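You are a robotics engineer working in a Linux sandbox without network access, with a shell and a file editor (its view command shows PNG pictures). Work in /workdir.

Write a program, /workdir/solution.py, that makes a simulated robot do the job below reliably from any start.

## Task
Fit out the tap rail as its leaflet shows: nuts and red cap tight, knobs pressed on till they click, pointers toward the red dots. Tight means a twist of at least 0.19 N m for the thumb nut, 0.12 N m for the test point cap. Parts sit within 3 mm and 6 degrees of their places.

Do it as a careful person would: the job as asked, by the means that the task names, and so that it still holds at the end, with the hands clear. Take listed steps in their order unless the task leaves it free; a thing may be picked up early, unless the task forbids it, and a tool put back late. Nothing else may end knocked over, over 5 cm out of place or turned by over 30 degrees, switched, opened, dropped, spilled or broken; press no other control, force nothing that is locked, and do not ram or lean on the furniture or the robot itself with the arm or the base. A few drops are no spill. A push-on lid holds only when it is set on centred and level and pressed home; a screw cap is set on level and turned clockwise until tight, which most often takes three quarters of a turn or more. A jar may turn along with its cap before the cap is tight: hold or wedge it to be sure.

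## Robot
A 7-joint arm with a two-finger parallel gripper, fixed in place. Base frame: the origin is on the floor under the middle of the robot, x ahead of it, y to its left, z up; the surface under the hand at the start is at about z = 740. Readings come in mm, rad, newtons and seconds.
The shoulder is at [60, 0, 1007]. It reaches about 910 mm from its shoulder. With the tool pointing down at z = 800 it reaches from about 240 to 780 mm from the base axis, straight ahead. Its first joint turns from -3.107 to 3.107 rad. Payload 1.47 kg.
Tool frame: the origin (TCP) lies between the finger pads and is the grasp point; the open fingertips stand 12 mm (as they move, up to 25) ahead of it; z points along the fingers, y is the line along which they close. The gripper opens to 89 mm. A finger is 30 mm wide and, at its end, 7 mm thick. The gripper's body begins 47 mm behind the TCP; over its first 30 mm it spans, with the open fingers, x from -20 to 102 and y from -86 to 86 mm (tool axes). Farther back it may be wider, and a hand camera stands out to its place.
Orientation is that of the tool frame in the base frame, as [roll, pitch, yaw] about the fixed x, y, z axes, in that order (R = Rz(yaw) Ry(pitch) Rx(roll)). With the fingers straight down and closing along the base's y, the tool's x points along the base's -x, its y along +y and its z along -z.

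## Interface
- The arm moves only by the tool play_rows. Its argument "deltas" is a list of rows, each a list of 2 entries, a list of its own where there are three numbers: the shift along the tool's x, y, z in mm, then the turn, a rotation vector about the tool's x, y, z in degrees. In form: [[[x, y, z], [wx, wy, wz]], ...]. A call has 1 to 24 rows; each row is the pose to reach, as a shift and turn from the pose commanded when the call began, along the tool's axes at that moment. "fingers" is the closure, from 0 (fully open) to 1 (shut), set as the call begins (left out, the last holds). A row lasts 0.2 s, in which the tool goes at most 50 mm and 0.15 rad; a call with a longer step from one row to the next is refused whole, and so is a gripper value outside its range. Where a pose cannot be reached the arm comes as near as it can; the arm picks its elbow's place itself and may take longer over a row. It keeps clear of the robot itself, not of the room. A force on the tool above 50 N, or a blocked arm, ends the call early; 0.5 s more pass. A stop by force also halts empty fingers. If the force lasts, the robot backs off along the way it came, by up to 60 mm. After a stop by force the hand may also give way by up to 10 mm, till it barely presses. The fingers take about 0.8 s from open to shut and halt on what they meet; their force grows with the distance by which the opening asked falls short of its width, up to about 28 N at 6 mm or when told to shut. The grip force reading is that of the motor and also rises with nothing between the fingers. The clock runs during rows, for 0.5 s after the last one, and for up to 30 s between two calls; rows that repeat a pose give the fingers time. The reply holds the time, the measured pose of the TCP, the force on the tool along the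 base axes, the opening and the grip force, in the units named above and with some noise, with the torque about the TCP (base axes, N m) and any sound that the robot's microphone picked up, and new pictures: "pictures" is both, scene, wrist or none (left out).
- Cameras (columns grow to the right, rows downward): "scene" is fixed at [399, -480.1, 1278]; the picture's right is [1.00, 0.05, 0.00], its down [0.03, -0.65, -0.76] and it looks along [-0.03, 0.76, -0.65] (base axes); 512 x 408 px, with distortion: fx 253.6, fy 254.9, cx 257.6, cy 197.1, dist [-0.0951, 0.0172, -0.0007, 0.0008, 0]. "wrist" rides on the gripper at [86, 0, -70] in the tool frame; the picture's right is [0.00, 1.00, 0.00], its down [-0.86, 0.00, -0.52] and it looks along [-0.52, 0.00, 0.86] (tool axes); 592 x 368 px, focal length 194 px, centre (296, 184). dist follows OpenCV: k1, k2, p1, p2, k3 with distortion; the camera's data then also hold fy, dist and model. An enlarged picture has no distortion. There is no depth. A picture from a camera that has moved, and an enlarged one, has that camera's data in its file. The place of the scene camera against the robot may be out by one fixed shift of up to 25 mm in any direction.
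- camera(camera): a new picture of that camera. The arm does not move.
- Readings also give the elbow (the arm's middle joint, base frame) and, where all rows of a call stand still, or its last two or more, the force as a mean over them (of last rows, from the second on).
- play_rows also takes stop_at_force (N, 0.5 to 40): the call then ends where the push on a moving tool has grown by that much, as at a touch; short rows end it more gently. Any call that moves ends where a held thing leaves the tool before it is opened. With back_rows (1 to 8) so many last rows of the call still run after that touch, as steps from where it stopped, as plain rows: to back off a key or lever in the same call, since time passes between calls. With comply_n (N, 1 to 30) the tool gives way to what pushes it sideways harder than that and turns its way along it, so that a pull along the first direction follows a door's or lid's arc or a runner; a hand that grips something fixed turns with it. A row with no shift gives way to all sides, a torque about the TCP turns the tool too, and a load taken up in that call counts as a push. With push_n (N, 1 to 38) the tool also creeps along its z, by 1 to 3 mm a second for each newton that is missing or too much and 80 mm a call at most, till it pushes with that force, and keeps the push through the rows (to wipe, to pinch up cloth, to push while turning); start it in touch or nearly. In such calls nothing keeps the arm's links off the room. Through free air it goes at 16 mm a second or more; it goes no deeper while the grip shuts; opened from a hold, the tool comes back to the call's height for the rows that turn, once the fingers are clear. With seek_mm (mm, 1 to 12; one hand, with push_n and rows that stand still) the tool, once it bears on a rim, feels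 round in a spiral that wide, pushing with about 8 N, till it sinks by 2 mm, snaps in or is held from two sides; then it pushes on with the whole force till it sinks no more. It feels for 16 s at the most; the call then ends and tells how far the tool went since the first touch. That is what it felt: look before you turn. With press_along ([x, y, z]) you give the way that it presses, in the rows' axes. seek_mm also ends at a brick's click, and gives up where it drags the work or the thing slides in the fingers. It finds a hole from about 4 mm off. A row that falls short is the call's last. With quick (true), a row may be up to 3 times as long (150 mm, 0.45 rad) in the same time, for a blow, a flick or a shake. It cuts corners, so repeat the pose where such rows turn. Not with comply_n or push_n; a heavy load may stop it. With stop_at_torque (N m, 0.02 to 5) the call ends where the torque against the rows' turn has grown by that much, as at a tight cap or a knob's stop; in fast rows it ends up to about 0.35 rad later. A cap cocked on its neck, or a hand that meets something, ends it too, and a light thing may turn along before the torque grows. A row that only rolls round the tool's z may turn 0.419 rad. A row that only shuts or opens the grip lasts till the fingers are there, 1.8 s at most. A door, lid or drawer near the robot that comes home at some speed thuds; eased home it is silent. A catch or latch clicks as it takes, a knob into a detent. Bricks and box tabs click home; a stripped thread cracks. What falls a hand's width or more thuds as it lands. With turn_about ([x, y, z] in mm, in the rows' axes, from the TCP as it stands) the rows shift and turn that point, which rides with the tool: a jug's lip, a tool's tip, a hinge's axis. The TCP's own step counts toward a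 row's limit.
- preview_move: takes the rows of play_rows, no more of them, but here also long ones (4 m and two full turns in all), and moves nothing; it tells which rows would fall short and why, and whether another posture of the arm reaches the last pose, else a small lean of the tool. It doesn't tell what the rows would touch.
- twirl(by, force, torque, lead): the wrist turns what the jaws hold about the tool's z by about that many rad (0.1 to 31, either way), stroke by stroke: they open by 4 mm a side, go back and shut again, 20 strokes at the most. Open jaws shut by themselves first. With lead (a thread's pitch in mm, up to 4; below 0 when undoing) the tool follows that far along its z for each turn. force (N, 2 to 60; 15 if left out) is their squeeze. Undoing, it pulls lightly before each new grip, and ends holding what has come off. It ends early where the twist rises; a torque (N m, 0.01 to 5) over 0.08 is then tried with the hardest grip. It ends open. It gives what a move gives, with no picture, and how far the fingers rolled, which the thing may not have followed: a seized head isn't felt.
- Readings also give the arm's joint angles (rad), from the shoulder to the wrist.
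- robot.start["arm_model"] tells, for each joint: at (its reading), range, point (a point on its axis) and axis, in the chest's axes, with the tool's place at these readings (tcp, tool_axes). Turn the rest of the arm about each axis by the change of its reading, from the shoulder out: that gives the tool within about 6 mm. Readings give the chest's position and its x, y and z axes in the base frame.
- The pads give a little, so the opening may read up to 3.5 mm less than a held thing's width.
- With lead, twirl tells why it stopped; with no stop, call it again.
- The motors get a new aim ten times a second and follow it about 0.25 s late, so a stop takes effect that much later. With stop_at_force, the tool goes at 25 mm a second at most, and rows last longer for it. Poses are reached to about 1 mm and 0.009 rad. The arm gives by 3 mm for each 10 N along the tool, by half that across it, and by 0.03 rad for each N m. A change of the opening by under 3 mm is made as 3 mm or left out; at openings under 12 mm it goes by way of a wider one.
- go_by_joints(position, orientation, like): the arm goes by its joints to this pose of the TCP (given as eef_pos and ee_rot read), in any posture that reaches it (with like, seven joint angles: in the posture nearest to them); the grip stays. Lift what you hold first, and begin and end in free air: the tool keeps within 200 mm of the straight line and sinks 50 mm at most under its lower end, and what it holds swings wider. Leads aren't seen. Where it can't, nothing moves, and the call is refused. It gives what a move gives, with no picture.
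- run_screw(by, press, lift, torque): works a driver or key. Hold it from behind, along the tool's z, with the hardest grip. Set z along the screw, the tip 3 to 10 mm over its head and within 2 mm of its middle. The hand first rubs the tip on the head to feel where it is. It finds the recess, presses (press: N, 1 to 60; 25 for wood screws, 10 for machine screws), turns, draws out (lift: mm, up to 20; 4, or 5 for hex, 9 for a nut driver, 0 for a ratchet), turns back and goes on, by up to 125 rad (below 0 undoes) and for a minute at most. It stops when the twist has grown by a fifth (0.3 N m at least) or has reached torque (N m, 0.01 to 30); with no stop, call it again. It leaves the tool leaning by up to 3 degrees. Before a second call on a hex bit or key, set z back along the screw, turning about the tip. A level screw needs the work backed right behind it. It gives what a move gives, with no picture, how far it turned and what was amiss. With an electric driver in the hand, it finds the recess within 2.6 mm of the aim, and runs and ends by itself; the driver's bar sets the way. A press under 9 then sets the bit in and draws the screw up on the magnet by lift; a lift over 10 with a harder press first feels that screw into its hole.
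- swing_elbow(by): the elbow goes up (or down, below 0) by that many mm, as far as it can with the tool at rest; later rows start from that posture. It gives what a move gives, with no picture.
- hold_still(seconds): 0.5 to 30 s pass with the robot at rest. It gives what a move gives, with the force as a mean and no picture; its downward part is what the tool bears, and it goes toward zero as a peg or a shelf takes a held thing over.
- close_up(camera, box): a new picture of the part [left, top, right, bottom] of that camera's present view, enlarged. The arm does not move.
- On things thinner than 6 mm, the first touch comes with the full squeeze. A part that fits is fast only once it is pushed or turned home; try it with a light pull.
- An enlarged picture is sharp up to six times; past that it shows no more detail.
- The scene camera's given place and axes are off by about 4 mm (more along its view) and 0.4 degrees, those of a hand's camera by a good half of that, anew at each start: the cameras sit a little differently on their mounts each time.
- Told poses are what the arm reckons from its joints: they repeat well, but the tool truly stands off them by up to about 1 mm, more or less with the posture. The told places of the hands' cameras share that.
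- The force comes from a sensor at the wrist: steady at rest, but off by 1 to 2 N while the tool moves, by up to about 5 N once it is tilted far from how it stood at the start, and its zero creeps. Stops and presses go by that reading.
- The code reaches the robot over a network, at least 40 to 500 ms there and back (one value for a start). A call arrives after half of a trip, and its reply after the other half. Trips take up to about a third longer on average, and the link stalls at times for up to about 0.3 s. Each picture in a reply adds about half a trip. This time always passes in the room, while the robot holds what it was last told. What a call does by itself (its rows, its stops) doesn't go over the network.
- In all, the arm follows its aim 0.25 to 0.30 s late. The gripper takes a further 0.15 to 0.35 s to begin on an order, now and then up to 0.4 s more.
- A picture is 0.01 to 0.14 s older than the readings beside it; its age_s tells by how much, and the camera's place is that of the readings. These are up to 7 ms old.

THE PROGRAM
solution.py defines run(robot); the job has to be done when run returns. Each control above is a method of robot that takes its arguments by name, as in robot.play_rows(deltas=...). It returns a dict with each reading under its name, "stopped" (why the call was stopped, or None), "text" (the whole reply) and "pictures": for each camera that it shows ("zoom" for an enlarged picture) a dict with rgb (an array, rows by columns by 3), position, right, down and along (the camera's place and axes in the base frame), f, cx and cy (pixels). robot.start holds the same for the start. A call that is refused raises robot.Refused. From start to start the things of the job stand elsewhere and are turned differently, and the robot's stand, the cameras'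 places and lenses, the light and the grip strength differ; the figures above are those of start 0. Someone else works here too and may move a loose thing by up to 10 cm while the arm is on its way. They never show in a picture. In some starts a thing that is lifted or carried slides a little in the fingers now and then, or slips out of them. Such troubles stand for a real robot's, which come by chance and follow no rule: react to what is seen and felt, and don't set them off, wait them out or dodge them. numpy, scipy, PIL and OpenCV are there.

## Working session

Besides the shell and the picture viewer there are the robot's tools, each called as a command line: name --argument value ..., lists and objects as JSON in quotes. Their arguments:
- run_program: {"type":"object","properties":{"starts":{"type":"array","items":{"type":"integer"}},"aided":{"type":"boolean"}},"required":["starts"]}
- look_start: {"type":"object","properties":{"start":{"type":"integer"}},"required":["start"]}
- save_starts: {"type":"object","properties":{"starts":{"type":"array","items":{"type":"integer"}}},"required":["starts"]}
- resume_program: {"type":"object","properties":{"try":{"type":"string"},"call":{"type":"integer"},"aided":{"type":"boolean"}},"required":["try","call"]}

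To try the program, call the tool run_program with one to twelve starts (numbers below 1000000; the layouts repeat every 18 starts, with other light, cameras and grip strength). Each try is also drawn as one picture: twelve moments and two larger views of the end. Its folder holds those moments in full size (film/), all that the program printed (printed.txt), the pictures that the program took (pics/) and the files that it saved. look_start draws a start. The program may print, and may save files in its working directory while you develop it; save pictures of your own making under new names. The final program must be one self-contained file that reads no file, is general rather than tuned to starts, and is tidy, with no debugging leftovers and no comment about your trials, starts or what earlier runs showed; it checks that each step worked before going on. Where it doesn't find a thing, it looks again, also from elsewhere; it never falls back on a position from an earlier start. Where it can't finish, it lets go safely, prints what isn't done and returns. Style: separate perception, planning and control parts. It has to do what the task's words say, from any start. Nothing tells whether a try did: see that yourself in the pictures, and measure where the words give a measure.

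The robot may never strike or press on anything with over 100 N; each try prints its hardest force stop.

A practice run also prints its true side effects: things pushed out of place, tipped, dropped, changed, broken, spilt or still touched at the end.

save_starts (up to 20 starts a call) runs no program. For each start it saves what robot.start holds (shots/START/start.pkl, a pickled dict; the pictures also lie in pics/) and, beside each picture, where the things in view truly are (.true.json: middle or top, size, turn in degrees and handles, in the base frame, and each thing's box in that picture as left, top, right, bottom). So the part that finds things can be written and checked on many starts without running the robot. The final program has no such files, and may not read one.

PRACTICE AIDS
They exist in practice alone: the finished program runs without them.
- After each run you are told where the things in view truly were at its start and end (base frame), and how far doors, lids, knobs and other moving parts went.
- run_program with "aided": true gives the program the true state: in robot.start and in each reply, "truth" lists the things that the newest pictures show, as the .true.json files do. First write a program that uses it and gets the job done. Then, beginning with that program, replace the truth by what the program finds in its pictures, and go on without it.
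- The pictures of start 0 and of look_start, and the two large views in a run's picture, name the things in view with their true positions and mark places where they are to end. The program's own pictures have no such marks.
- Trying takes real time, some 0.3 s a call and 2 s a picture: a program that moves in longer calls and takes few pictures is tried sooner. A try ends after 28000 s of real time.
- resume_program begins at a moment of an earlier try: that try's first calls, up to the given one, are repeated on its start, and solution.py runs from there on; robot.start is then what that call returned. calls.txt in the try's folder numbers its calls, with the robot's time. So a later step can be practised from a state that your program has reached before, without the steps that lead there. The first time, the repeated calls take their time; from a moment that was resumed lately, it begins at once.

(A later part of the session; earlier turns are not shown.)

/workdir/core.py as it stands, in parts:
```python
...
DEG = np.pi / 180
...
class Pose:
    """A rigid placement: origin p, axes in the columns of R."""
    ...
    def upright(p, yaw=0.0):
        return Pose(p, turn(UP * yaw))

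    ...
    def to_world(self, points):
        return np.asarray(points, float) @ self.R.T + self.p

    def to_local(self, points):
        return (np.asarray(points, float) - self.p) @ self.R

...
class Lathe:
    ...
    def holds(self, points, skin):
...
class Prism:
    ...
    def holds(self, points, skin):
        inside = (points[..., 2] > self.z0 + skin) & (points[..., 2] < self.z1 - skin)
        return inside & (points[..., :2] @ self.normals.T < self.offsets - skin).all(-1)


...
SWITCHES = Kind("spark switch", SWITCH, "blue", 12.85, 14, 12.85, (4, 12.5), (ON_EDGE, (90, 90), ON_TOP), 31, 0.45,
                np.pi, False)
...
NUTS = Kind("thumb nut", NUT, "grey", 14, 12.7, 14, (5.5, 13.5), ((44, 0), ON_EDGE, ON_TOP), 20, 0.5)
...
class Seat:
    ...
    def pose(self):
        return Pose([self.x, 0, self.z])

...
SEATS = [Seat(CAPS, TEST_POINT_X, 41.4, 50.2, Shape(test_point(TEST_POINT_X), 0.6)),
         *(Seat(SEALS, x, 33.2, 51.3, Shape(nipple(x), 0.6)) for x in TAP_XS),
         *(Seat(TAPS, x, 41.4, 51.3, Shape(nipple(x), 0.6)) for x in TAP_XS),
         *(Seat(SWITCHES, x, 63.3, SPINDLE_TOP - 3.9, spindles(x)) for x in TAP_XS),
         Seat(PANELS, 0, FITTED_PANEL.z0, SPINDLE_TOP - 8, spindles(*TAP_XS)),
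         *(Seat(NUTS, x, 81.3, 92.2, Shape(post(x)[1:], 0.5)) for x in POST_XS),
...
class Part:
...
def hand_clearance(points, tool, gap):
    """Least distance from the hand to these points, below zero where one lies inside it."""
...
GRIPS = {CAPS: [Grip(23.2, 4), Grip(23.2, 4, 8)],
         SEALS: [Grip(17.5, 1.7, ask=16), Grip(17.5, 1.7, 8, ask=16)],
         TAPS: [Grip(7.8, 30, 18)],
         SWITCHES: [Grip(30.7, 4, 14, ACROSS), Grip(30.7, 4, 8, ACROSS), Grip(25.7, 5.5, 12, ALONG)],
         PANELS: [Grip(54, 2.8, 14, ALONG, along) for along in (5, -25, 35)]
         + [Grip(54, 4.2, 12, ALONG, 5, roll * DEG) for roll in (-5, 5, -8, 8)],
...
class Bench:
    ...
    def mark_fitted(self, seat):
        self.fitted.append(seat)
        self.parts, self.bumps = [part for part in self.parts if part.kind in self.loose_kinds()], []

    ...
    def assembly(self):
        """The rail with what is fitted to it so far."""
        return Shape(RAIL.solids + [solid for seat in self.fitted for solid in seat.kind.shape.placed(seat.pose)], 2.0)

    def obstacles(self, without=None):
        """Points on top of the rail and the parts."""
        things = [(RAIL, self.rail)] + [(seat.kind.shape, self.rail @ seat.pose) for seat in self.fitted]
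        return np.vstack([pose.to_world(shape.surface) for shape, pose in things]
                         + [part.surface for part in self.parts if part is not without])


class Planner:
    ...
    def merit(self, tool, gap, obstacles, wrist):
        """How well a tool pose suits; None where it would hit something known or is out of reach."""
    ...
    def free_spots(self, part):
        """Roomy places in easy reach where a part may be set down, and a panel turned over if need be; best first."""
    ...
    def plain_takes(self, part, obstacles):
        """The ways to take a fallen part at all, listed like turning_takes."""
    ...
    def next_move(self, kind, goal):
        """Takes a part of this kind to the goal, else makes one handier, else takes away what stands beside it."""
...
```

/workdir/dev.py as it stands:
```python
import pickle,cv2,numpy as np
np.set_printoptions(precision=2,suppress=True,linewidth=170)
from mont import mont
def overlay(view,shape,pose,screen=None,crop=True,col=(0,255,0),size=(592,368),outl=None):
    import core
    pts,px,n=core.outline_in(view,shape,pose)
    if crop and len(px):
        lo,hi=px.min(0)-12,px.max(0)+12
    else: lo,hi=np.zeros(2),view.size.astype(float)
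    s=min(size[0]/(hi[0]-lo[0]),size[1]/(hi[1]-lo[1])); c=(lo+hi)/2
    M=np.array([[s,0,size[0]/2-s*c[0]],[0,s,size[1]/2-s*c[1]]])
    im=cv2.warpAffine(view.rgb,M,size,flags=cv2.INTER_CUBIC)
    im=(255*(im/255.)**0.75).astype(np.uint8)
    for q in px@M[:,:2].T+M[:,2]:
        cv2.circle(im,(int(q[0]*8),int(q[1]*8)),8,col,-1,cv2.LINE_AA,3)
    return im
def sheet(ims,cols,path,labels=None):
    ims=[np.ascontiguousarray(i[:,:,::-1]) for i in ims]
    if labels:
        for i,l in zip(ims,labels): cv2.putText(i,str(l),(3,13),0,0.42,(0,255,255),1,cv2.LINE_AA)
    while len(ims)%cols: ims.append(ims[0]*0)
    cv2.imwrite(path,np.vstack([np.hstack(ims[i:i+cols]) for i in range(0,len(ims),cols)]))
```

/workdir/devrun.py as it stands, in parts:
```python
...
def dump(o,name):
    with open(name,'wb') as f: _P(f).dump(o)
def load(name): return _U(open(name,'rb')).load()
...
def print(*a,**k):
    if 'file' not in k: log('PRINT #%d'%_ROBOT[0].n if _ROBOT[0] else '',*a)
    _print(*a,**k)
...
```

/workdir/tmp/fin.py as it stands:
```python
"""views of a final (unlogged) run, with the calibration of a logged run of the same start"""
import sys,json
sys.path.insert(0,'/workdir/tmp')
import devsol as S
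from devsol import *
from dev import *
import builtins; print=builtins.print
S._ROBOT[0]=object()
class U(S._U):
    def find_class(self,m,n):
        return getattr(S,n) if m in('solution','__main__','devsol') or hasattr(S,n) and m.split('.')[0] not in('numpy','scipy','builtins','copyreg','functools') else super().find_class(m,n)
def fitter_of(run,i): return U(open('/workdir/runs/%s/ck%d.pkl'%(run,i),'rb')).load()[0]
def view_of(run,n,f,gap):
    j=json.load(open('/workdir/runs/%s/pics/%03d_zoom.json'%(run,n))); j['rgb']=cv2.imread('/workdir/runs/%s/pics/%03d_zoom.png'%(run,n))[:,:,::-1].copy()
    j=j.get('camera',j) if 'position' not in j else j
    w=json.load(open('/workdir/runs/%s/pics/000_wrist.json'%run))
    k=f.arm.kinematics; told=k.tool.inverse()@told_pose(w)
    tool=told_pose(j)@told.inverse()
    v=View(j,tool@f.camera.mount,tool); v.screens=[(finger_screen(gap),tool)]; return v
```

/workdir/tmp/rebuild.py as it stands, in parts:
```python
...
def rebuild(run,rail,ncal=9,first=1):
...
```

```bash
cd /workdir && cat core.py devrun.py > tmp/devsol.py && cat > tmp/t30.py <<'EOF'
from rebuild import *
import time
run='088_start130'
f=rebuild(run,Pose.upright([115,-543,740],180*DEG)); b=f.bench
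print(b.rail.p,b.rail.yaw/DEG, b.rail.to_local([158,-567,756]))
S.dump((f,0),'/workdir/tmp/ck130.pkl')
EOF
cd tmp && ../py t30.py; cd ..; cat devrun.py | head -70; sed -n 1,140p src/40_arm.py
```

```text
088_start130 rail [ 115.54 -543.84  740.19] misfit 0.11 19 parts
[ 115.54 -543.84  740.19] 179.9323622128478 [-42.49  23.11  15.81]


# ---- development harness ----
import pickle, os, io, time as _time
np.set_printoptions(precision=2, suppress=True, linewidth=170)
_ROBOT=[None]; _LOG=[None]
class _P(pickle.Pickler):
    def persistent_id(self, o):
        if o is _ROBOT[0] and o is not None: return 'robot'
        for i,k in enumerate(KINDS):
            if o is k: return 'k%d'%i
        for i,k in enumerate(SEATS):
            if o is k: return 's%d'%i
        if isinstance(o,type) and globals().get(o.__name__) is o and o.__module__==__name__: return 'c'+o.__name__
class _U(pickle.Unpickler):
    def persistent_load(self, i):
        return _ROBOT[0] if i=='robot' else {'k':KINDS,'s':SEATS}[i[0]][int(i[1:])] if i[0] in 'ks' else globals()[i[1:]]
def dump(o,name):
    with open(name,'wb') as f: _P(f).dump(o)
def load(name): return _U(open(name,'rb')).load()
def log(*a):
    if _LOG[0]: print(*[round(float(x),2) if isinstance(x,(float,np.floating)) else x for x in a],file=_LOG[0],flush=True)
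class Spy:
    def __init__(s,robot,n=0): s._r=robot; s.start=robot.start; s.Refused=robot.Refused; s.n=n; s.t=0
    def __getattr__(s,name):
        f=getattr(s._r,name)
        def g(**k):
            try: r=f(**k)
            except s.Refused as e:
                s.n+=1; log('    REFUSED',name,str(e)[:150]); raise
            s.n+=1; s.t=r.get('time',s.t)
            st=r.get('stopped')
            if st and 'as was asked' not in st and 'torque asked' not in st: log('    STOP #%d'%s.n,name,st[:200])
            if r.get('heard'): log('    HEARD #%d'%s.n,r['heard'])
            if 'seek_mm' in k: log('    SEEK',r['text'].split('chest axes')[1].split('\n',1)[1:])
            return r
        return g
def _wrap(owner,name,show):
    f=owner[name] if isinstance(owner,dict) else getattr(owner,name)
    def g(*a,**k):
        r=f(*a,**k)
        if _LOG[0] and (name!='feel' or r): log('  ',name,*show(r,*a,**k))
        return r
    if isinstance(owner,dict): owner[name]=g
    else: setattr(owner,name,g)
def lean_of(T): return round(np.degrees(np.arctan2(T.R[2,0],-T.R[2,2])))
_G=globals(); _LV=[0]
def _held(r,v,k,e):
    s,p=refine([v],k.shape,r[1],np.array([3,1,3,.1,.1,0 if k.turned else .05]),r[1].R)
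    d=e.inverse()@p
    return r[0],v.tool.R.T@(r[1].p-e.p),wrap(r[1].yaw-e.yaw)/DEG,'| free',s,v.tool.R.T@(p.p-e.p),v.tool.R.T@rotvec_of(p.R@e.R.T)/DEG
_wrap(_G,'sight_held',_held)
_wrap(_G,'sight_pin',lambda r,v,a,p,rail:(r.p-rail.p,))
_wrap(_G,'sight_seated',lambda r,v,s,rail:(r[0],r[1].p-s.pose.p,r[1].yaw/DEG))
_wrap(_G,'calibrate',lambda r,v,rail:(len(v),r[1].p,r[1].yaw/DEG,r[2]))
_wrap(_G,'fit_rail',lambda r,v,g:(r[0],r[1].p))
def _parts(b): return ['%s %.2f %.0f,%.0f;'%(p.kind.name[:7],p.score,*p.pose.p[:2]) for p in b.parts]
_wrap(Scout,'survey',lambda r,s,n:(n,*_parts(s.bench)))
_wrap(Scout,'look_at',lambda r,s,p:(p.kind.name,p.pose.p[:2],'->',*((r[1].score,r[1].pose.p-p.pose.p,wrap(r[1].pose.yaw-p.pose.yaw,p.kind.period or 1e-9)/DEG) if r[1] else ('GONE',))))
_wrap(Planner,'next_move',lambda r,s,k,g:('none',) if r is None else (type(r).__name__,r.part.kind.name,'direct' if r.goal is g else 'RELOCATE to %s'%r.goal.p,'tilt',round(r.part.pose.tilt/DEG),'->',round(r.goal.tilt/DEG),'grip %.0f+%.0f'%(r.grip.width,r.grip.room),'lean',lean_of(r.take),'->',lean_of(r.leave),'clear',hand_clearance(s.bench.obstacles(r.part),r.take,r.grip.width+r.grip.room),hand_clearance(s.bench.clutter,r.take,r.grip.width+r.grip.room)))
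_wrap(Handler,'grasp',lambda r,s,m,v:('gap',s.arm.gap,s.arm.reading['gripper_force'],s.in_hand.p,'foot z',(m.take@s.in_hand).p[2]-s.bench.level))
_wrap(PartFinder,'examine',lambda r,s,k,v,p:('#%d'%_ROBOT[0].n,k.name,p[:2],'->',r.score,r.middle,'axis',r.pose.R[:,2]))
_wrap(Handler,'turn_over',lambda r,s,t:('#%d'%_ROBOT[0].n,))
_wrap(Handler,'put_down',lambda r,s,t:('#%d'%_ROBOT[0].n,))
_wrap(Handler,'holds_something',lambda r,s:(r,s.arm.gap))
_wrap(Handler,'travel',lambda r,s,g:(s.arm.joints,)) if 0 else None
_wrap(Arm,'feel',lambda r,s,g,*a:('met at',s.pose.p-g.p,s.force,np.array(s.reading['ft_torque']))) if os.environ.get('FEEL','1') else None
_wrap(Arm,'press',lambda r,s,f,fl,till_click=False:(f,'over floor',r-fl,'left',s.force))
_wrap(Arm,'twist',lambda r,s,t:(r,))
_wrap(Arm,'twirl',lambda r,s,*a:(r[1],(r[0] or '')[:30],s.pose.p[2]))
# =============================================================================
# Control
# =============================================================================


class Setback(Exception):
    """A step did not work; it may be tried again."""


def spin_by(angle):
    """A turn about the tool's z; above zero it is clockwise as seen from above."""
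    return Pose.upright([0, 0, 0], angle)


class Arm:
    """Moves the robot and keeps track of its readings and of the pose that it was last told."""

    GIVE = np.array([0.15, 0.15, 0.3])

    def __init__(self, robot):
        self.robot = robot
        self.kinematics = Kinematics(robot.start)
        self.aim = tool_pose(robot.start)
        self.tare = np.zeros(3)
        self.clicks = 0
        self.take(robot.start)

    @staticmethod
    def only_slipped(stopped):
        """Whether a call was stopped by no more than a change in the grip, as when a soft part gives."""
        return "left the tool" in (stopped or "")

    def take(self, reading):
        """Notes a reading and keeps the commanded pose in step with it.  Returns why the call stopped, or None."""
        self.reading, self.pose, self.still = reading, tool_pose(reading), False
        self.gap, self.squeeze = reading["finger_gap"], reading["gripper_force"]
        self.joints = np.array(reading["joint angles"])
        self.force = np.array(reading.get("mean force", reading["ft_force"]), float) - self.tare
        self.clicks += any(sound in str(reading.get("heard")) for sound in ("snap", "click"))
        load = self.force if np.linalg.norm(self.force) > 2.5 else np.zeros(3)
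        unloaded = self.pose.p - self.pose.R @ (self.GIVE * (self.pose.R.T @ load))
        askew = np.clip(rotvec_of(self.aim.R @ self.pose.R.T), -0.006, 0.006)
        self.aim = Pose(unloaded + np.clip(self.aim.p - unloaded, -0.7, 0.7), turn(askew) @ self.pose.R)
        return reading.get("stopped")

    def follow(self, poses, **options):
        """Runs through these tool poses, one a row.  Returns why it was stopped, or None."""
        for first in range(0, len(poses), 24):
            batch = poses[first:first + 24]
            moves = [self.aim.inverse() @ pose for pose in batch]
            try:
                reading = self.robot.play_rows(
                    deltas=[[move.p.tolist(), np.degrees(rotvec_of(move.R)).tolist()] for move in moves], **options)
            except self.robot.Refused as refusal:
                raise Setback(f"a move was refused: {refusal}") from refusal
            self.aim = batch[-1]
            if self.take(reading):
                return reading["stopped"]
        return None

    def go(self, poses):
        """Follows a path through free air to its end."""
        stopped = self.follow(poses)
        if not stopped and poses and np.linalg.norm(self.pose.p - poses[-1].p) > 1.5:
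            stopped = self.follow(between(self.aim, poses[-1], 25))
        if stopped or poses and np.linalg.norm(self.pose.p - poses[-1].p) > 5:
            raise Setback(f"the arm did not arrive: {stopped or 'out of reach'}")

    def line(self, goal, step=35.0):
        self.go(between(self.aim, goal, step))

    def feel(self, goal, step, force=4.0):
        """Goes straight toward a pose, step mm a row.  Returns whether it met something."""
        gap = self.gap
        for _ in range(4):
            stopped = self.follow(between(self.aim, goal, step), stop_at_force=force)
            if not self.only_slipped(stopped):
                break
            if self.gap < gap - 3:
                raise Setback("it has slipped out of the fingers")
        return bool(stopped)

    def posture(self, goal):
        joints = self.kinematics.solve(goal)
        if joints is None:
            raise Setback("a pose is out of reach")
        return joints

    def swing(self, goal):
        """Goes to a pose by the joints, high over the bench."""
        joints = self.posture(goal)
        try:
            reading = self.robot.go_by_joints(position=goal.p.tolist(), like=joints.tolist(),
                                              orientation=Rotation.from_matrix(goal.R).as_euler("xyz").tolist())
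        except self.robot.Refused:
            self.go(self.kinematics.sweep(self.aim, self.joints, goal, joints))
            return
        self.aim = goal
        if self.take(reading):
            raise Setback(f"the arm did not arrive: {reading['stopped']}")

    def rest(self, rows=3, **options):
        stopped = self.follow([self.aim] * rows, **options)
        self.still = True
        return stopped

    def settle(self):
        if not self.still:
            self.rest(1)

    def zero_force(self):
        self.rest()
        self.tare = self.tare + self.force
        self.force = np.zeros(3)

    def set_gap(self, gap):
        self.rest(2, fingers=float(np.clip(1 - gap / FULL_GAP, 0, 1)))

    def press(self, force, floor, till_click=False):
        """Pushes straight down in short steps till the tool bears this force, then eases off.

        It also ends at the height floor.  Returns the height that was reached.
        """
        clicks, start, told = self.clicks, self.pose.p, np.zeros(3)
        for _ in range(30):
            missing = force - self.force[2]
            if missing < 1.5 or self.pose.p[2] < floor or till_click and self.clicks > clicks:
                break
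            step = self.GIVE * self.force * [1, 1, 0] - UP * np.clip(0.55 * missing, 1.2, 3.5)
            stopped = self.follow([self.aim.shifted(step * share) for share in (0.5, 1, 1, 1)])
            if stopped and not self.only_slipped(stopped):
                return self.pose.p[2]
            start, told = (self.pose.p, np.zeros(3)) if stopped else (start, told + step)
        reached = self.pose.p
        self.follow(between(self.aim, self.aim.shifted(reached - start - told), 4.0))
        return reached[2]

    def twirl(self, by, torque, lead):
        stopped = self.take(self.robot.twirl(by=by, force=15, torque=torque, lead=lead))
        return stopped, abs(self.reading.get("fingers rolled", by))
```

```bash
cd /workdir && tail -30 runs/088_start130/calls.txt | cut -c1-200; grep -n "class Part" -A45 src/26_parts.py | head -110; ls runs/088_start130/pics | tail -5
```

```text
536 1241.5 s play_rows
537 1241.8 s close_up
538 1243.8 s go_by_joints
539 1244.8 s play_rows
540 1245.0 s close_up
541 1247.4 s go_by_joints
542 1248.4 s play_rows
543 1248.7 s close_up
544 1250.8 s go_by_joints
545 1251.9 s play_rows
546 1252.1 s close_up
547 1284.8 s go_by_joints
548 1286.6 s play_rows
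549 1286.9 s close_up
550 1288.7 s go_by_joints
551 1289.7 s play_rows
552 1289.9 s close_up
553 1293.8 s go_by_joints
554 1294.8 s play_rows
555 1295.1 s close_up
556 1297.1 s go_by_joints
557 1298.1 s play_rows
558 1298.4 s close_up
559 1301.2 s go_by_joints
560 1302.2 s play_rows
561 1302.5 s close_up
562 1307.0 s go_by_joints
563 1308.0 s play_rows
564 1308.2 s close_up
565 1328.0 s play_rows
25:class Part:
26-    kind: Kind
27-    pose: Pose
28-    score: float = 0.0
29-    examined: bool = False  # whether it was seen from all sides
30-
31-    @property
32-    def stands(self):
33-        """Whether it is the right way up; a panel that is not level lies on something."""
34-        return self.pose.tilt < (0.1 if self.kind is PANELS else 20) * DEG
35-
36-    @property
37-    def middle(self):
38-        return self.pose.to_world(self.kind.core)
39-
40-    @property
41-    def surface(self):
42-        return self.pose.to_world(self.kind.shape.surface)
43-
44-    def distance(self, points):
45-        """How far points lie beside the part, as seen from above."""
46-        ends = [(-110, 0, 0), (120, 0, 0)] if self.kind is PANELS else [(0, 0, 0), (0, 0, self.kind.height)]
47-        first, last = self.pose.to_world(ends)[:, :2]
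48-        way, offsets = unit(last - first), points[..., :2] - first
49-        along = np.clip(offsets @ way, 0, np.linalg.norm(last - first))
50-        return np.linalg.norm(offsets - along[..., None] * way, axis=-1) - self.kind.radius
51-
52-    def overlaps(self, other):
53-        return min(self.distance(other.middle) - 0.7 * other.kind.radius,
54-                   other.distance(self.middle) - 0.7 * self.kind.radius) < 0
55-
56-
57-def at_rest(kind, axes, point):
58-    """The pose of a part with these axes that lies on the bench with its middle over a point."""
59-    lowest = (kind.shape.surface @ axes.T)[:, 2].min()
60-    return Pose(point - (axes @ kind.core) * [1, 1, 0] - lowest * UP, axes)
61-
62-
63:class PartFinder:
64-    """Finds loose parts that stand on the bench, round the rail with what is fitted to it."""
65-
66-    def __init__(self, rail, assembly, wood, first_views):
67-        self.rail, self.assembly, self.wood, self.first_views = rail, assembly, wood, first_views
68-
69-    def in_sight(self, point, view, border=0.0):
70-        """Whether a point shows, at least border mm inside the picture."""
71-        sight = point + np.outer(np.arange(0, 200, 2.0), unit(view.camera.p - point))
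72-        screens = view.screens + [(self.assembly, self.rail)]
73-        return (view.shows(view.project(point), border * view.f / np.linalg.norm(view.camera.p - point))
74-                and not any(shape.holds(place.to_local(sight), -2).any() for shape, place in screens))
75-
76-    def over(self, shelf, points, margin=0.0):
77-        """Which points lie over a level face of the rail."""
78-        return shelf.holds(self.rail.to_local(points) * [1, 1, 0] + (shelf.z0 + 5) * UP, -margin)
79-
80-    def off_board(self, points, margin=0.0):
81-        return ~self.over(BOARD, points, margin)
82-
83-    def spots(self, kind, view, shelf=None):
84-        """Places on the bench, or on a face of the rail, where something of the kind's colour and size stands."""
85-        plan = Plan.under(view, self.rail.raised(shelf.z1 if shelf else 0), 1.5)
86-        rgb, covered = plan.picture(view, kind.face)
87-        n = int(kind.radius / plan.cell) + 2
88-        u, v = np.meshgrid(*[np.arange(-n, n + 1) * plan.cell] * 2)
89-        likeness = has_colour(rgb, kind.colour, self.wood) * 1.0
90-        if kind in (NUTS, BEZELS):  # bright metal may mirror the bench
91-            likeness += 0.75 * has_colour(rgb, "wood", self.wood)
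92-        share = kernel_mean(likeness * covered, np.hypot(u, v) < kind.radius)
93-        rim = abs(np.hypot(u, v) - kind.radius) < 0.6 * plan.cell
94-        way = np.round(np.arctan2(v, u) / np.pi * EdgeMap.BINS).astype(int) % EdgeMap.BINS
95-        maps = EdgeMap(rgb).by_direction(1)[:, 1:-1, 1:-1] * covered
96-        votes = np.mean([kernel_mean(maps[i], rim & (way == i)) for i in np.unique(way[rim])], 0)
97-        score = share * (votes if kind.colour == "grey" else 0.3 + votes)
98-        score *= self.over(shelf, plan.points) if shelf else self.off_board(plan.points)
99-        points = [plan.points[cell] for cell in peaks(score.astype(np.float32), n, 0.2, 14)]
100-        return [Pose(point, self.rail.R) for point in points
101-                if self.in_sight(point + kind.face * UP, view, 0.7 * kind.radius)][:8]
102-
103-    def changes(self, view, plan, height):
104-        """The cells in which a view differs from one that was taken from the same place before the work began."""
105-        for first in self.first_views:
106-            if np.linalg.norm(first.camera.p - view.camera.p) < 3:
107-                (now, shown), (then, shown_then) = plan.picture(view, height), plan.picture(first, height)
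108-                ratio = np.log((now + 4) / (then + 4))
604_zoom.png
607_zoom.json
607_zoom.png
610_zoom.json
610_zoom.png
```

```bash
cd /workdir/tmp && cat > t31.py <<'EOF'
from fin import *
import time,sys
def fresh(i):
    f=U(open('/workdir/tmp/ck130.pkl','rb')).load()[0]; b=f.bench
    for s in SEATS[:i]: b.mark_fitted(s)
    b.parts=[]
    return f,b
def code(m,goal): return '#' if m is None else 'd' if isinstance(m,Drag) else '.' if m.goal is goal else 'r'
if __name__=='__main__':
  for i in map(int,sys.argv[1:]):
    f,b=fresh(i); seat=SEATS[i]; kind=seat.kind; asm=b.assembly(); goal=b.rail@seat.pose
    print(seat.name); t=time.time()
    for y in (48,40,33,27,22,-22,-27,-33):
        row=''
        for x in range(-70,1,7):
            local=Pose.upright([x,y,10],0.5 if kind is SWITCHES else 0)
            if asm.holds(local.to_world(kind.shape.surface),0.3).any(): row+=' '; continue
            b.parts=[Part(kind,b.rail@local,0.8,True)]
            row+=code(f.planner.next_move(kind,goal),goal)
        print('%4d %s'%(y,row),flush=True)
    print(round(time.time()-t),'s')
EOF
(timeout 560 ../py t31.py 2 8 > o31a.txt 2>&1 &) ; timeout 560 ../py t31.py 12 14 17 > o31b.txt 2>&1; sleep 2; cat o31a.txt o31b.txt
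```

```text
seal at x = 0 on the rail
  48 ...........
  40    .....   
  33    #####   
  27    #####   
  22   #######  
 -22 ##rrrrrrrrr
 -27 rrrrrrrrrrr
 -33 ...........
331 s
spark switch at x = 0 on the rail
  48     #####  
  40     ##     
  33      #     
  27            
  22            
 -22            
 -27            
 -33 r########rr
43 s
thumb nut at x = 122 on the rail
  48    #####   
  40     ###    
  33     ###    
  27     ###    
  22            
 -22            
```

```bash
cd /workdir/tmp; pkill -f t31.py; cat o31b.txt; cat > t32.py <<'EOF'
from t31 import *
f,b=fresh(12); P=f.planner
part=Part(NUTS,b.rail@Pose.upright([-35,48,10],0),0.8,True); b.parts=[part]
ob=b.obstacles(part)
print('spots',[s.p for s in P.free_spots(part)])
for lean,inset in P.STANCES[:5]:
    g=replace(GRIPS[NUTS][1],lean=lean*DEG,inset=inset)
    out=[]
    for a in range(0,360,30):
        tool=g.tool(part.pose,part.pose.yaw+a*DEG)
        out.append((round(hand_clearance(ob,tool,g.width+g.room),1),P.merit(tool,g.width+g.room,ob,0) is not None))
    print(lean,inset,[(float(c),m) for c,m in out])
EOF
../py t32.py
```

```text
thumb nut at x = 122 on the rail
  48    #####   
  40     ###    
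  33     ###    
  27     ###    
  22            
 -22            
spots [array([ 145.65, -448.87,  740.19]), array([ 190.65, -448.93,  740.19]), array([ 100.65, -448.82,  740.19]), array([ 235.65, -448.98,  740.19])]
0 15 [(-8.2, False), (-9.4, False), (-7.9, False), (-3.2, False), (-7.9, False), (-9.4, False), (-8.2, False), (-9.4, False), (-7.9, False), (-3.2, False), (-7.9, False), (-9.4, False)]
0 6 [(-8.2, False), (-8.8, False), (-7.0, False), (1.4, False), (-7.0, False), (-8.8, False), (-8.2, False), (-9.4, False), (-9.4, False), (-9.2, False), (-9.4, False), (-9.1, False)]
0 24 [(-8.2, False), (-9.4, False), (-9.4, False), (-9.2, False), (-9.4, False), (-9.1, False), (-8.2, False), (-8.8, False), (-7.0, False), (1.4, False), (-7.0, False), (-8.8, False)]
14 7 [(-8.2, False), (-9.4, False), (-9.4, False), (-7.5, False), (-9.4, False), (-9.4, False), (-8.2, False), (-9.4, False), (-7.0, False), (-2.7, False), (-7.0, False), (-9.4, False)]
22 5 [(-8.2, False), (-9.1, False), (-9.7, False), (-9.2, False), (-9.7, False), (-9.5, False), (-8.2, False), (-8.8, False), (-6.8, False), (-1.4, False), (-6.8, False), (-8.8, False)]
```

```bash
cd /workdir/tmp && cat > t33.py <<'EOF'
from t31 import *
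def any_hold(P,part,ob,stances):
    for lean,inset in stances:
        for g in GRIPS[part.kind][1:]:
            g=replace(g,lean=lean*DEG,inset=inset)
            for a in g.turns or np.arange(0,360,10)*DEG:
                tool=g.tool(part.pose,part.pose.yaw+a)
                if hand_clearance(ob,tool,g.width+g.room)>1.5 and hand_clearance(P.bench.obstacles(part),tool,g.width+g.room)>1.5: return True
    return False
for i in map(int,sys.argv[1:]):
    f,b=fresh(i); P=f.planner; seat=SEATS[i]; kind=seat.kind; asm=b.assembly()
    print(seat.name); t=time.time()
    for y in (49,40,31,22,-22,-27,-33):
        row=''
        for x in (-70,-56,-45,-35):
            local=Pose.upright([x,y,10],0.5 if kind is SWITCHES else 0)
            if asm.holds(local.to_world(kind.shape.surface),0.3).any(): row+=' '; continue
            part=Part(kind,b.rail@local,0.8,True); b.parts=[part]
            ob=b.obstacles(part); near=ob[np.linalg.norm((ob-part.middle)[:,:2],axis=1)<45]
            if any_hold(P,part,near,P.STANCES): c='.'
            elif any_hold(P,part,near,[(0,3),(0,27)]): c='i'
            else:
                ob=ob[np.linalg.norm((ob-part.middle)[:,:2],axis=1)<130]
                c='p' if P.plain_takes(part,ob) else '#'
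            row+=c
        print('%4d %s'%(y,row),round(time.time()-t),flush=True)
EOF
export OMP_NUM_THREADS=1 OPENBLAS_NUM_THREADS=1
(timeout 400 ../py t33.py 2 > o33a.txt 2>&1 &) ; timeout 400 ../py t33.py 12 > o33b.txt 2>&1; sleep 1; cat o33a.txt o33b.txt
```

```text
seal at x = 0 on the rail
  49 .... 0
  40   .. 0
  31   ## 35
  22  ### 90
 -22 .... 90
 -27 .... 90
 -33 .... 90
thumb nut at x = 122 on the rail
  49 .... 0
  40   .# 116
  31   ## 341
  22      341
 -22      341
```

```bash
cd /workdir && sed -n 108,260p src/26_parts.py
```

```text
                ratio = np.log((now + 4) / (then + 4))
                return shown_then & (abs(ratio - np.median(ratio[shown], 0)).max(2) > 0.25)
        return False

    def oddities(self, kind, view, parts):
        """Places where something small, and none of these parts, stands out from the bench: (score, point).

        What was not there at first counts the most.
        """
        plan = Plan.under(view, self.rail, 1.5)
        rgb, covered = plan.picture(view, kind.radius)
        if kind.colour == "grey":
            around = cv2.medianBlur(rgb.astype(np.uint8), 51)
            odd = np.clip(abs(np.log((rgb + 4) / (around + 4.0))).max(2) / 0.15 - 0.7, 0, 1)
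        else:
            odd = has_colour(rgb, kind.colour, self.wood)
        odd = odd * covered * self.off_board(plan.points, 2)
        for part in parts:
            if kind.colour in ("grey", part.kind.colour):
                shift = (part.middle - view.camera.p) * (part.middle[2] - self.rail.p[2] - kind.radius)
                odd = odd * (part.distance(plan.points + shift / (part.middle[2] - view.camera.p[2])) > 5)
        reach = np.hypot(*np.meshgrid(*[np.arange(-30, 31) * plan.cell] * 2))
        inside, around = reach < kind.radius, abs(reach - kind.radius - 17) < 7
        score = np.max([kernel_mean(weight, inside) - kernel_mean(weight, around)
                        for weight in (odd, 3 * odd * self.changes(view, plan, kind.radius))], 0)
        return [(score[cell], plan.points[cell] - 0.4 * UP) for cell in peaks(score, 12, 0.15, 12)
                if self.in_sight(plan.points[cell] + kind.radius * UP, view, kind.radius)]

    def perches(self, kind, view, shelf, parts):
        """Places on a face of the rail where one more part of this kind may lie: (score, point)."""
        taken = [self.rail.to_world(seat.pose.p) for seat in SEATS if seat.kind is kind] + [p.middle for p in parts]
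        fits = [self.fit(kind, [view], spot) for spot in self.spots(kind, view, shelf)]
        return [(1.5 * fit.score, np.r_[fit.pose.p[:2], self.rail.p[2] + shelf.z1]) for fit in fits
                if fit.score > 0.7 * kind.sure and fit.distance(np.array(taken)).min() > 2]

    def suspects(self, kind, view, shelves, parts):
        """Places where a dropped part of this kind may have come to lie: (score, point)."""
        if kind is PANELS:
            unseen = [(0.75, self.rail.p), (0.5, view.on_level(view.size / 2, self.rail.p[2]))]
            return [(score, spot.p) for score, spot in self.panel_spots([view])] + unseen
        return sum((self.perches(kind, view, shelf, parts) for shelf in shelves), self.oddities(kind, view, parts))

    def examine(self, kind, views, point):
        """The part of this kind that lies at a point, whichever way up."""
        if kind is PANELS:
            return self.examine_panel(views, point)
        fits = []
        for tilt, roll in ((0, 0), *kind.rests):
            lying = turn([0, tilt * DEG, 0]) @ turn(UP * roll * DEG)
            sectors = [[0]] if kind.turned and tilt % 180 == 0 else np.arange(0, 360, 8).reshape(5, -1)
            for yaws in sectors:
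                poses = [at_rest(kind, turn(UP * yaw * DEG) @ lying, point) for yaw in yaws]
                for _, pose in search(views, kind.shape, poses, grid(*np.eye(3)[:2], 14, 1.4))[:1]:
                    tip = 0.15 * (tilt % 180 > 0)
                    _, pose = refine(views, kind.shape, pose, np.array([4, 4, 1 + 10 * tip, tip, tip, 0.2]), blur=6)
                    fits.append((*self.evidence(kind, views, pose), pose))
        _, score, pose = max(fits, key=lambda fit: fit[0], default=(0, 0.0, Pose(point)))
        if kind is KNOBS and pose.tilt < DEG:
            pose = read_pointer(views[0], pose)[1]
        return Part(kind, pose, score, True)

    @staticmethod
    def evidence(kind, views, pose):
        """How much of what the views show a part at this pose explains, and the share of its edges that show."""
        shares = [refine([view], kind.shape, pose, np.array([0.7, 0.7, 0.7, 0, 0, 0]))[0] for view in views]
        counts = np.array([len(outline_in(view, kind.shape, pose)[0]) for view in views])
        return (np.array(shares) - 0.3) @ counts, np.average(shares, weights=counts + 1e-6)

    def panel_spots(self, views):
        """Places on the bench where a grey strip of the panel's size lies: (score, pose)."""
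        plan = Plan(self.rail, (-700, 700), (-550, 400), 4.0)
        grey = np.zeros(plan.points.shape[:2], np.float32)
        for view in views:
            rgb, covered = plan.picture(view, PANELS.face)
            grey = np.maximum(grey, has_colour(rgb, "grey", self.wood) & covered)
        u, v = np.meshgrid(*[np.arange(-42, 43) * plan.cell] * 2)
        yaws, scores = np.arange(0, 180, 3) * DEG, []
        for yaw in yaws:
            along, across = abs(u * np.cos(yaw) + v * np.sin(yaw)), abs(v * np.cos(yaw) - u * np.sin(yaw))
            inside = (along < 135) & (across < 27)
            scores.append(kernel_mean(grey, inside) - kernel_mean(grey, (along < 155) & (across < 45) & ~inside))
        best = np.max(scores, 0) * self.off_board(plan.points)
        return [(best[cell], Pose.upright(plan.points[cell], self.rail.yaw + yaws[np.argmax(scores, 0)[cell]]))
                for cell in peaks(best.astype(np.float32), 15, 0.45, 2)]

    def pale_strip(self, views, point, half_width, height):
        """The middle and axes of the pale strip of the panel's length that all views show best near a point.

        Many poses are tried at once, and the best are bred on with ever smaller changes.
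        """
        masks = []
        for view in views:
            light = tints(view.smooth)[0]
            bench = np.median(light[has_colour(view.smooth, "wood", self.wood)])
            masks.append(np.float32(has_colour(view.smooth, "grey", self.wood) & (light > bench - 0.35)))
        inside = [(x, side * 0.74 * half_width, 0) for x in range(-128, 129, 32) for side in (-1, 1)]
        around = ([(x, side * (half_width + 9), 0) for x in range(-120, 121, 48) for side in (-1, 1)]
                  + [(x, side * 0.55 * half_width, 0) for x in (-144, 144) for side in (-1, 1)])
        weights = np.r_[np.full(len(inside), 1 / len(inside)), np.full(len(around), -1 / len(around))]
        random, spread = np.random.default_rng(0), np.array([100, 100, 30, 0.5, 0.15, 1.0])
        tries = np.r_[point[:2], self.rail.p[2] + height, 0, 0, self.rail.yaw] + spread * random.normal(size=(40000, 6))
        for share in np.geomspace(0.2, 0.01, 10):
            tries[:, 2] = self.rail.p[2] + abs(tries[:, 2] - self.rail.p[2])
            axes = Rotation.from_euler("xyz", tries[:, 3:]).as_matrix()
            points = tries[:, None, :3] + np.array(inside + around) @ np.swapaxes(axes, 1, 2)
            scores = sum(sample(cv2.GaussianBlur(mask, (0, 0), 2 + 40 * share), view.project(points)) @ weights
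                         for view, mask in zip(views, masks))
            best = np.argsort(-scores)[:300]
            found = Pose(tries[best[0], :3], axes[best[0]])
            tries = np.repeat(tries[best], 25, 0) + share * spread * random.normal(size=(7500, 6))
        return found

    def match_panel(self, views, strip, turns):
        """The panel's best fit to a strip that is given each of these turns.  Returns (score, pose)."""
        fits = []
        for rotvec in turns:
            pose = strip @ Pose(R=turn(rotvec)) @ Pose(-PANEL_MIDDLE)
            for blur in (8, 4):
                _, pose = refine(views, PANEL, pose, np.array([6, 6, 6, 0.15, 0.05, 0.05]), pose.R, blur=blur)
            weight, score = self.evidence(PANELS, views, pose)
            fits.append((weight + 300 * max(pose.R[2, 2], 0) * self.dots_show(views[0], pose), score, pose))
        return max(fits, key=lambda fit: fit[0])[1:]

    def panel_on_rim(self, views, point):
        """The best fit of a panel that stands on one of its rims.  Its score allows for the shade on its faces."""
        rim = self.pale_strip(views, point, 4, 54)
        strip = Pose([*rim.p[:2], self.rail.p[2] + 27], turn(UP * rim.yaw) @ turn([np.pi / 2, 0, 0]))
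        score, pose = self.match_panel(views, strip, HALF_TURNS)
        return 1.2 * score * self.off_board(strip.p), pose

    def examine_panel(self, views, point):
        """The panel near a point, whichever way up and on whatever it lies."""
        _, pose = self.match_panel(views, self.pale_strip(views, point, 27, 5), HALF_TURNS)
        score, pose = self.match_panel(views, pose @ Pose(PANEL_MIDDLE), np.outer([0, -20, 20], [DEG, 0, 0]))
        if score < PANELS.sure:
            score, pose = max((score, pose), self.panel_on_rim(views, point), key=lambda fit: fit[0])
        middle = pose.to_world(PANELS.core)
        if middle[2] < self.rail.p[2] + 8:
            flat = turn(UP * pose.yaw) @ turn([np.pi * (pose.tilt > 90 * DEG), 0, 0])
            pose = at_rest(PANELS, flat, np.r_[middle[:2], self.rail.p[2] - 0.4])
        return Part(PANELS, pose, score, True)

    def fit(self, kind, views, guess):
        """The part of this kind that fits best near a guess."""
        view = min(views, key=lambda v: np.linalg.norm(v.project(guess.p) / v.size - [0.5, 0.45]))
        reach, turns = {PANELS: (16, np.arange(-3, 3.1, 1.5)), TAPS: (8, np.arange(0, 360, 12)),
                        SWITCHES: (5, np.arange(0, 180, 12))}.get(kind, (5, [0]))
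        poses = [Pose.upright(guess.p, guess.yaw + t * DEG) for t in turns]
        results = search([view], kind.shape, poses, grid(*self.rail.R.T[:2], reach, reach / 8))
        if kind is TAPS:
            results.sort(key=lambda result: -result[0] - np.dot([0.4, 0.2], self.outlet_colour(view, result[1])))
        slack = np.array([4, 4, 0.7, 0, 0, 0 if kind.turned else 0.2])
        fits = [refine(views, kind.shape, pose, slack) for _, pose in results[:2]]
```

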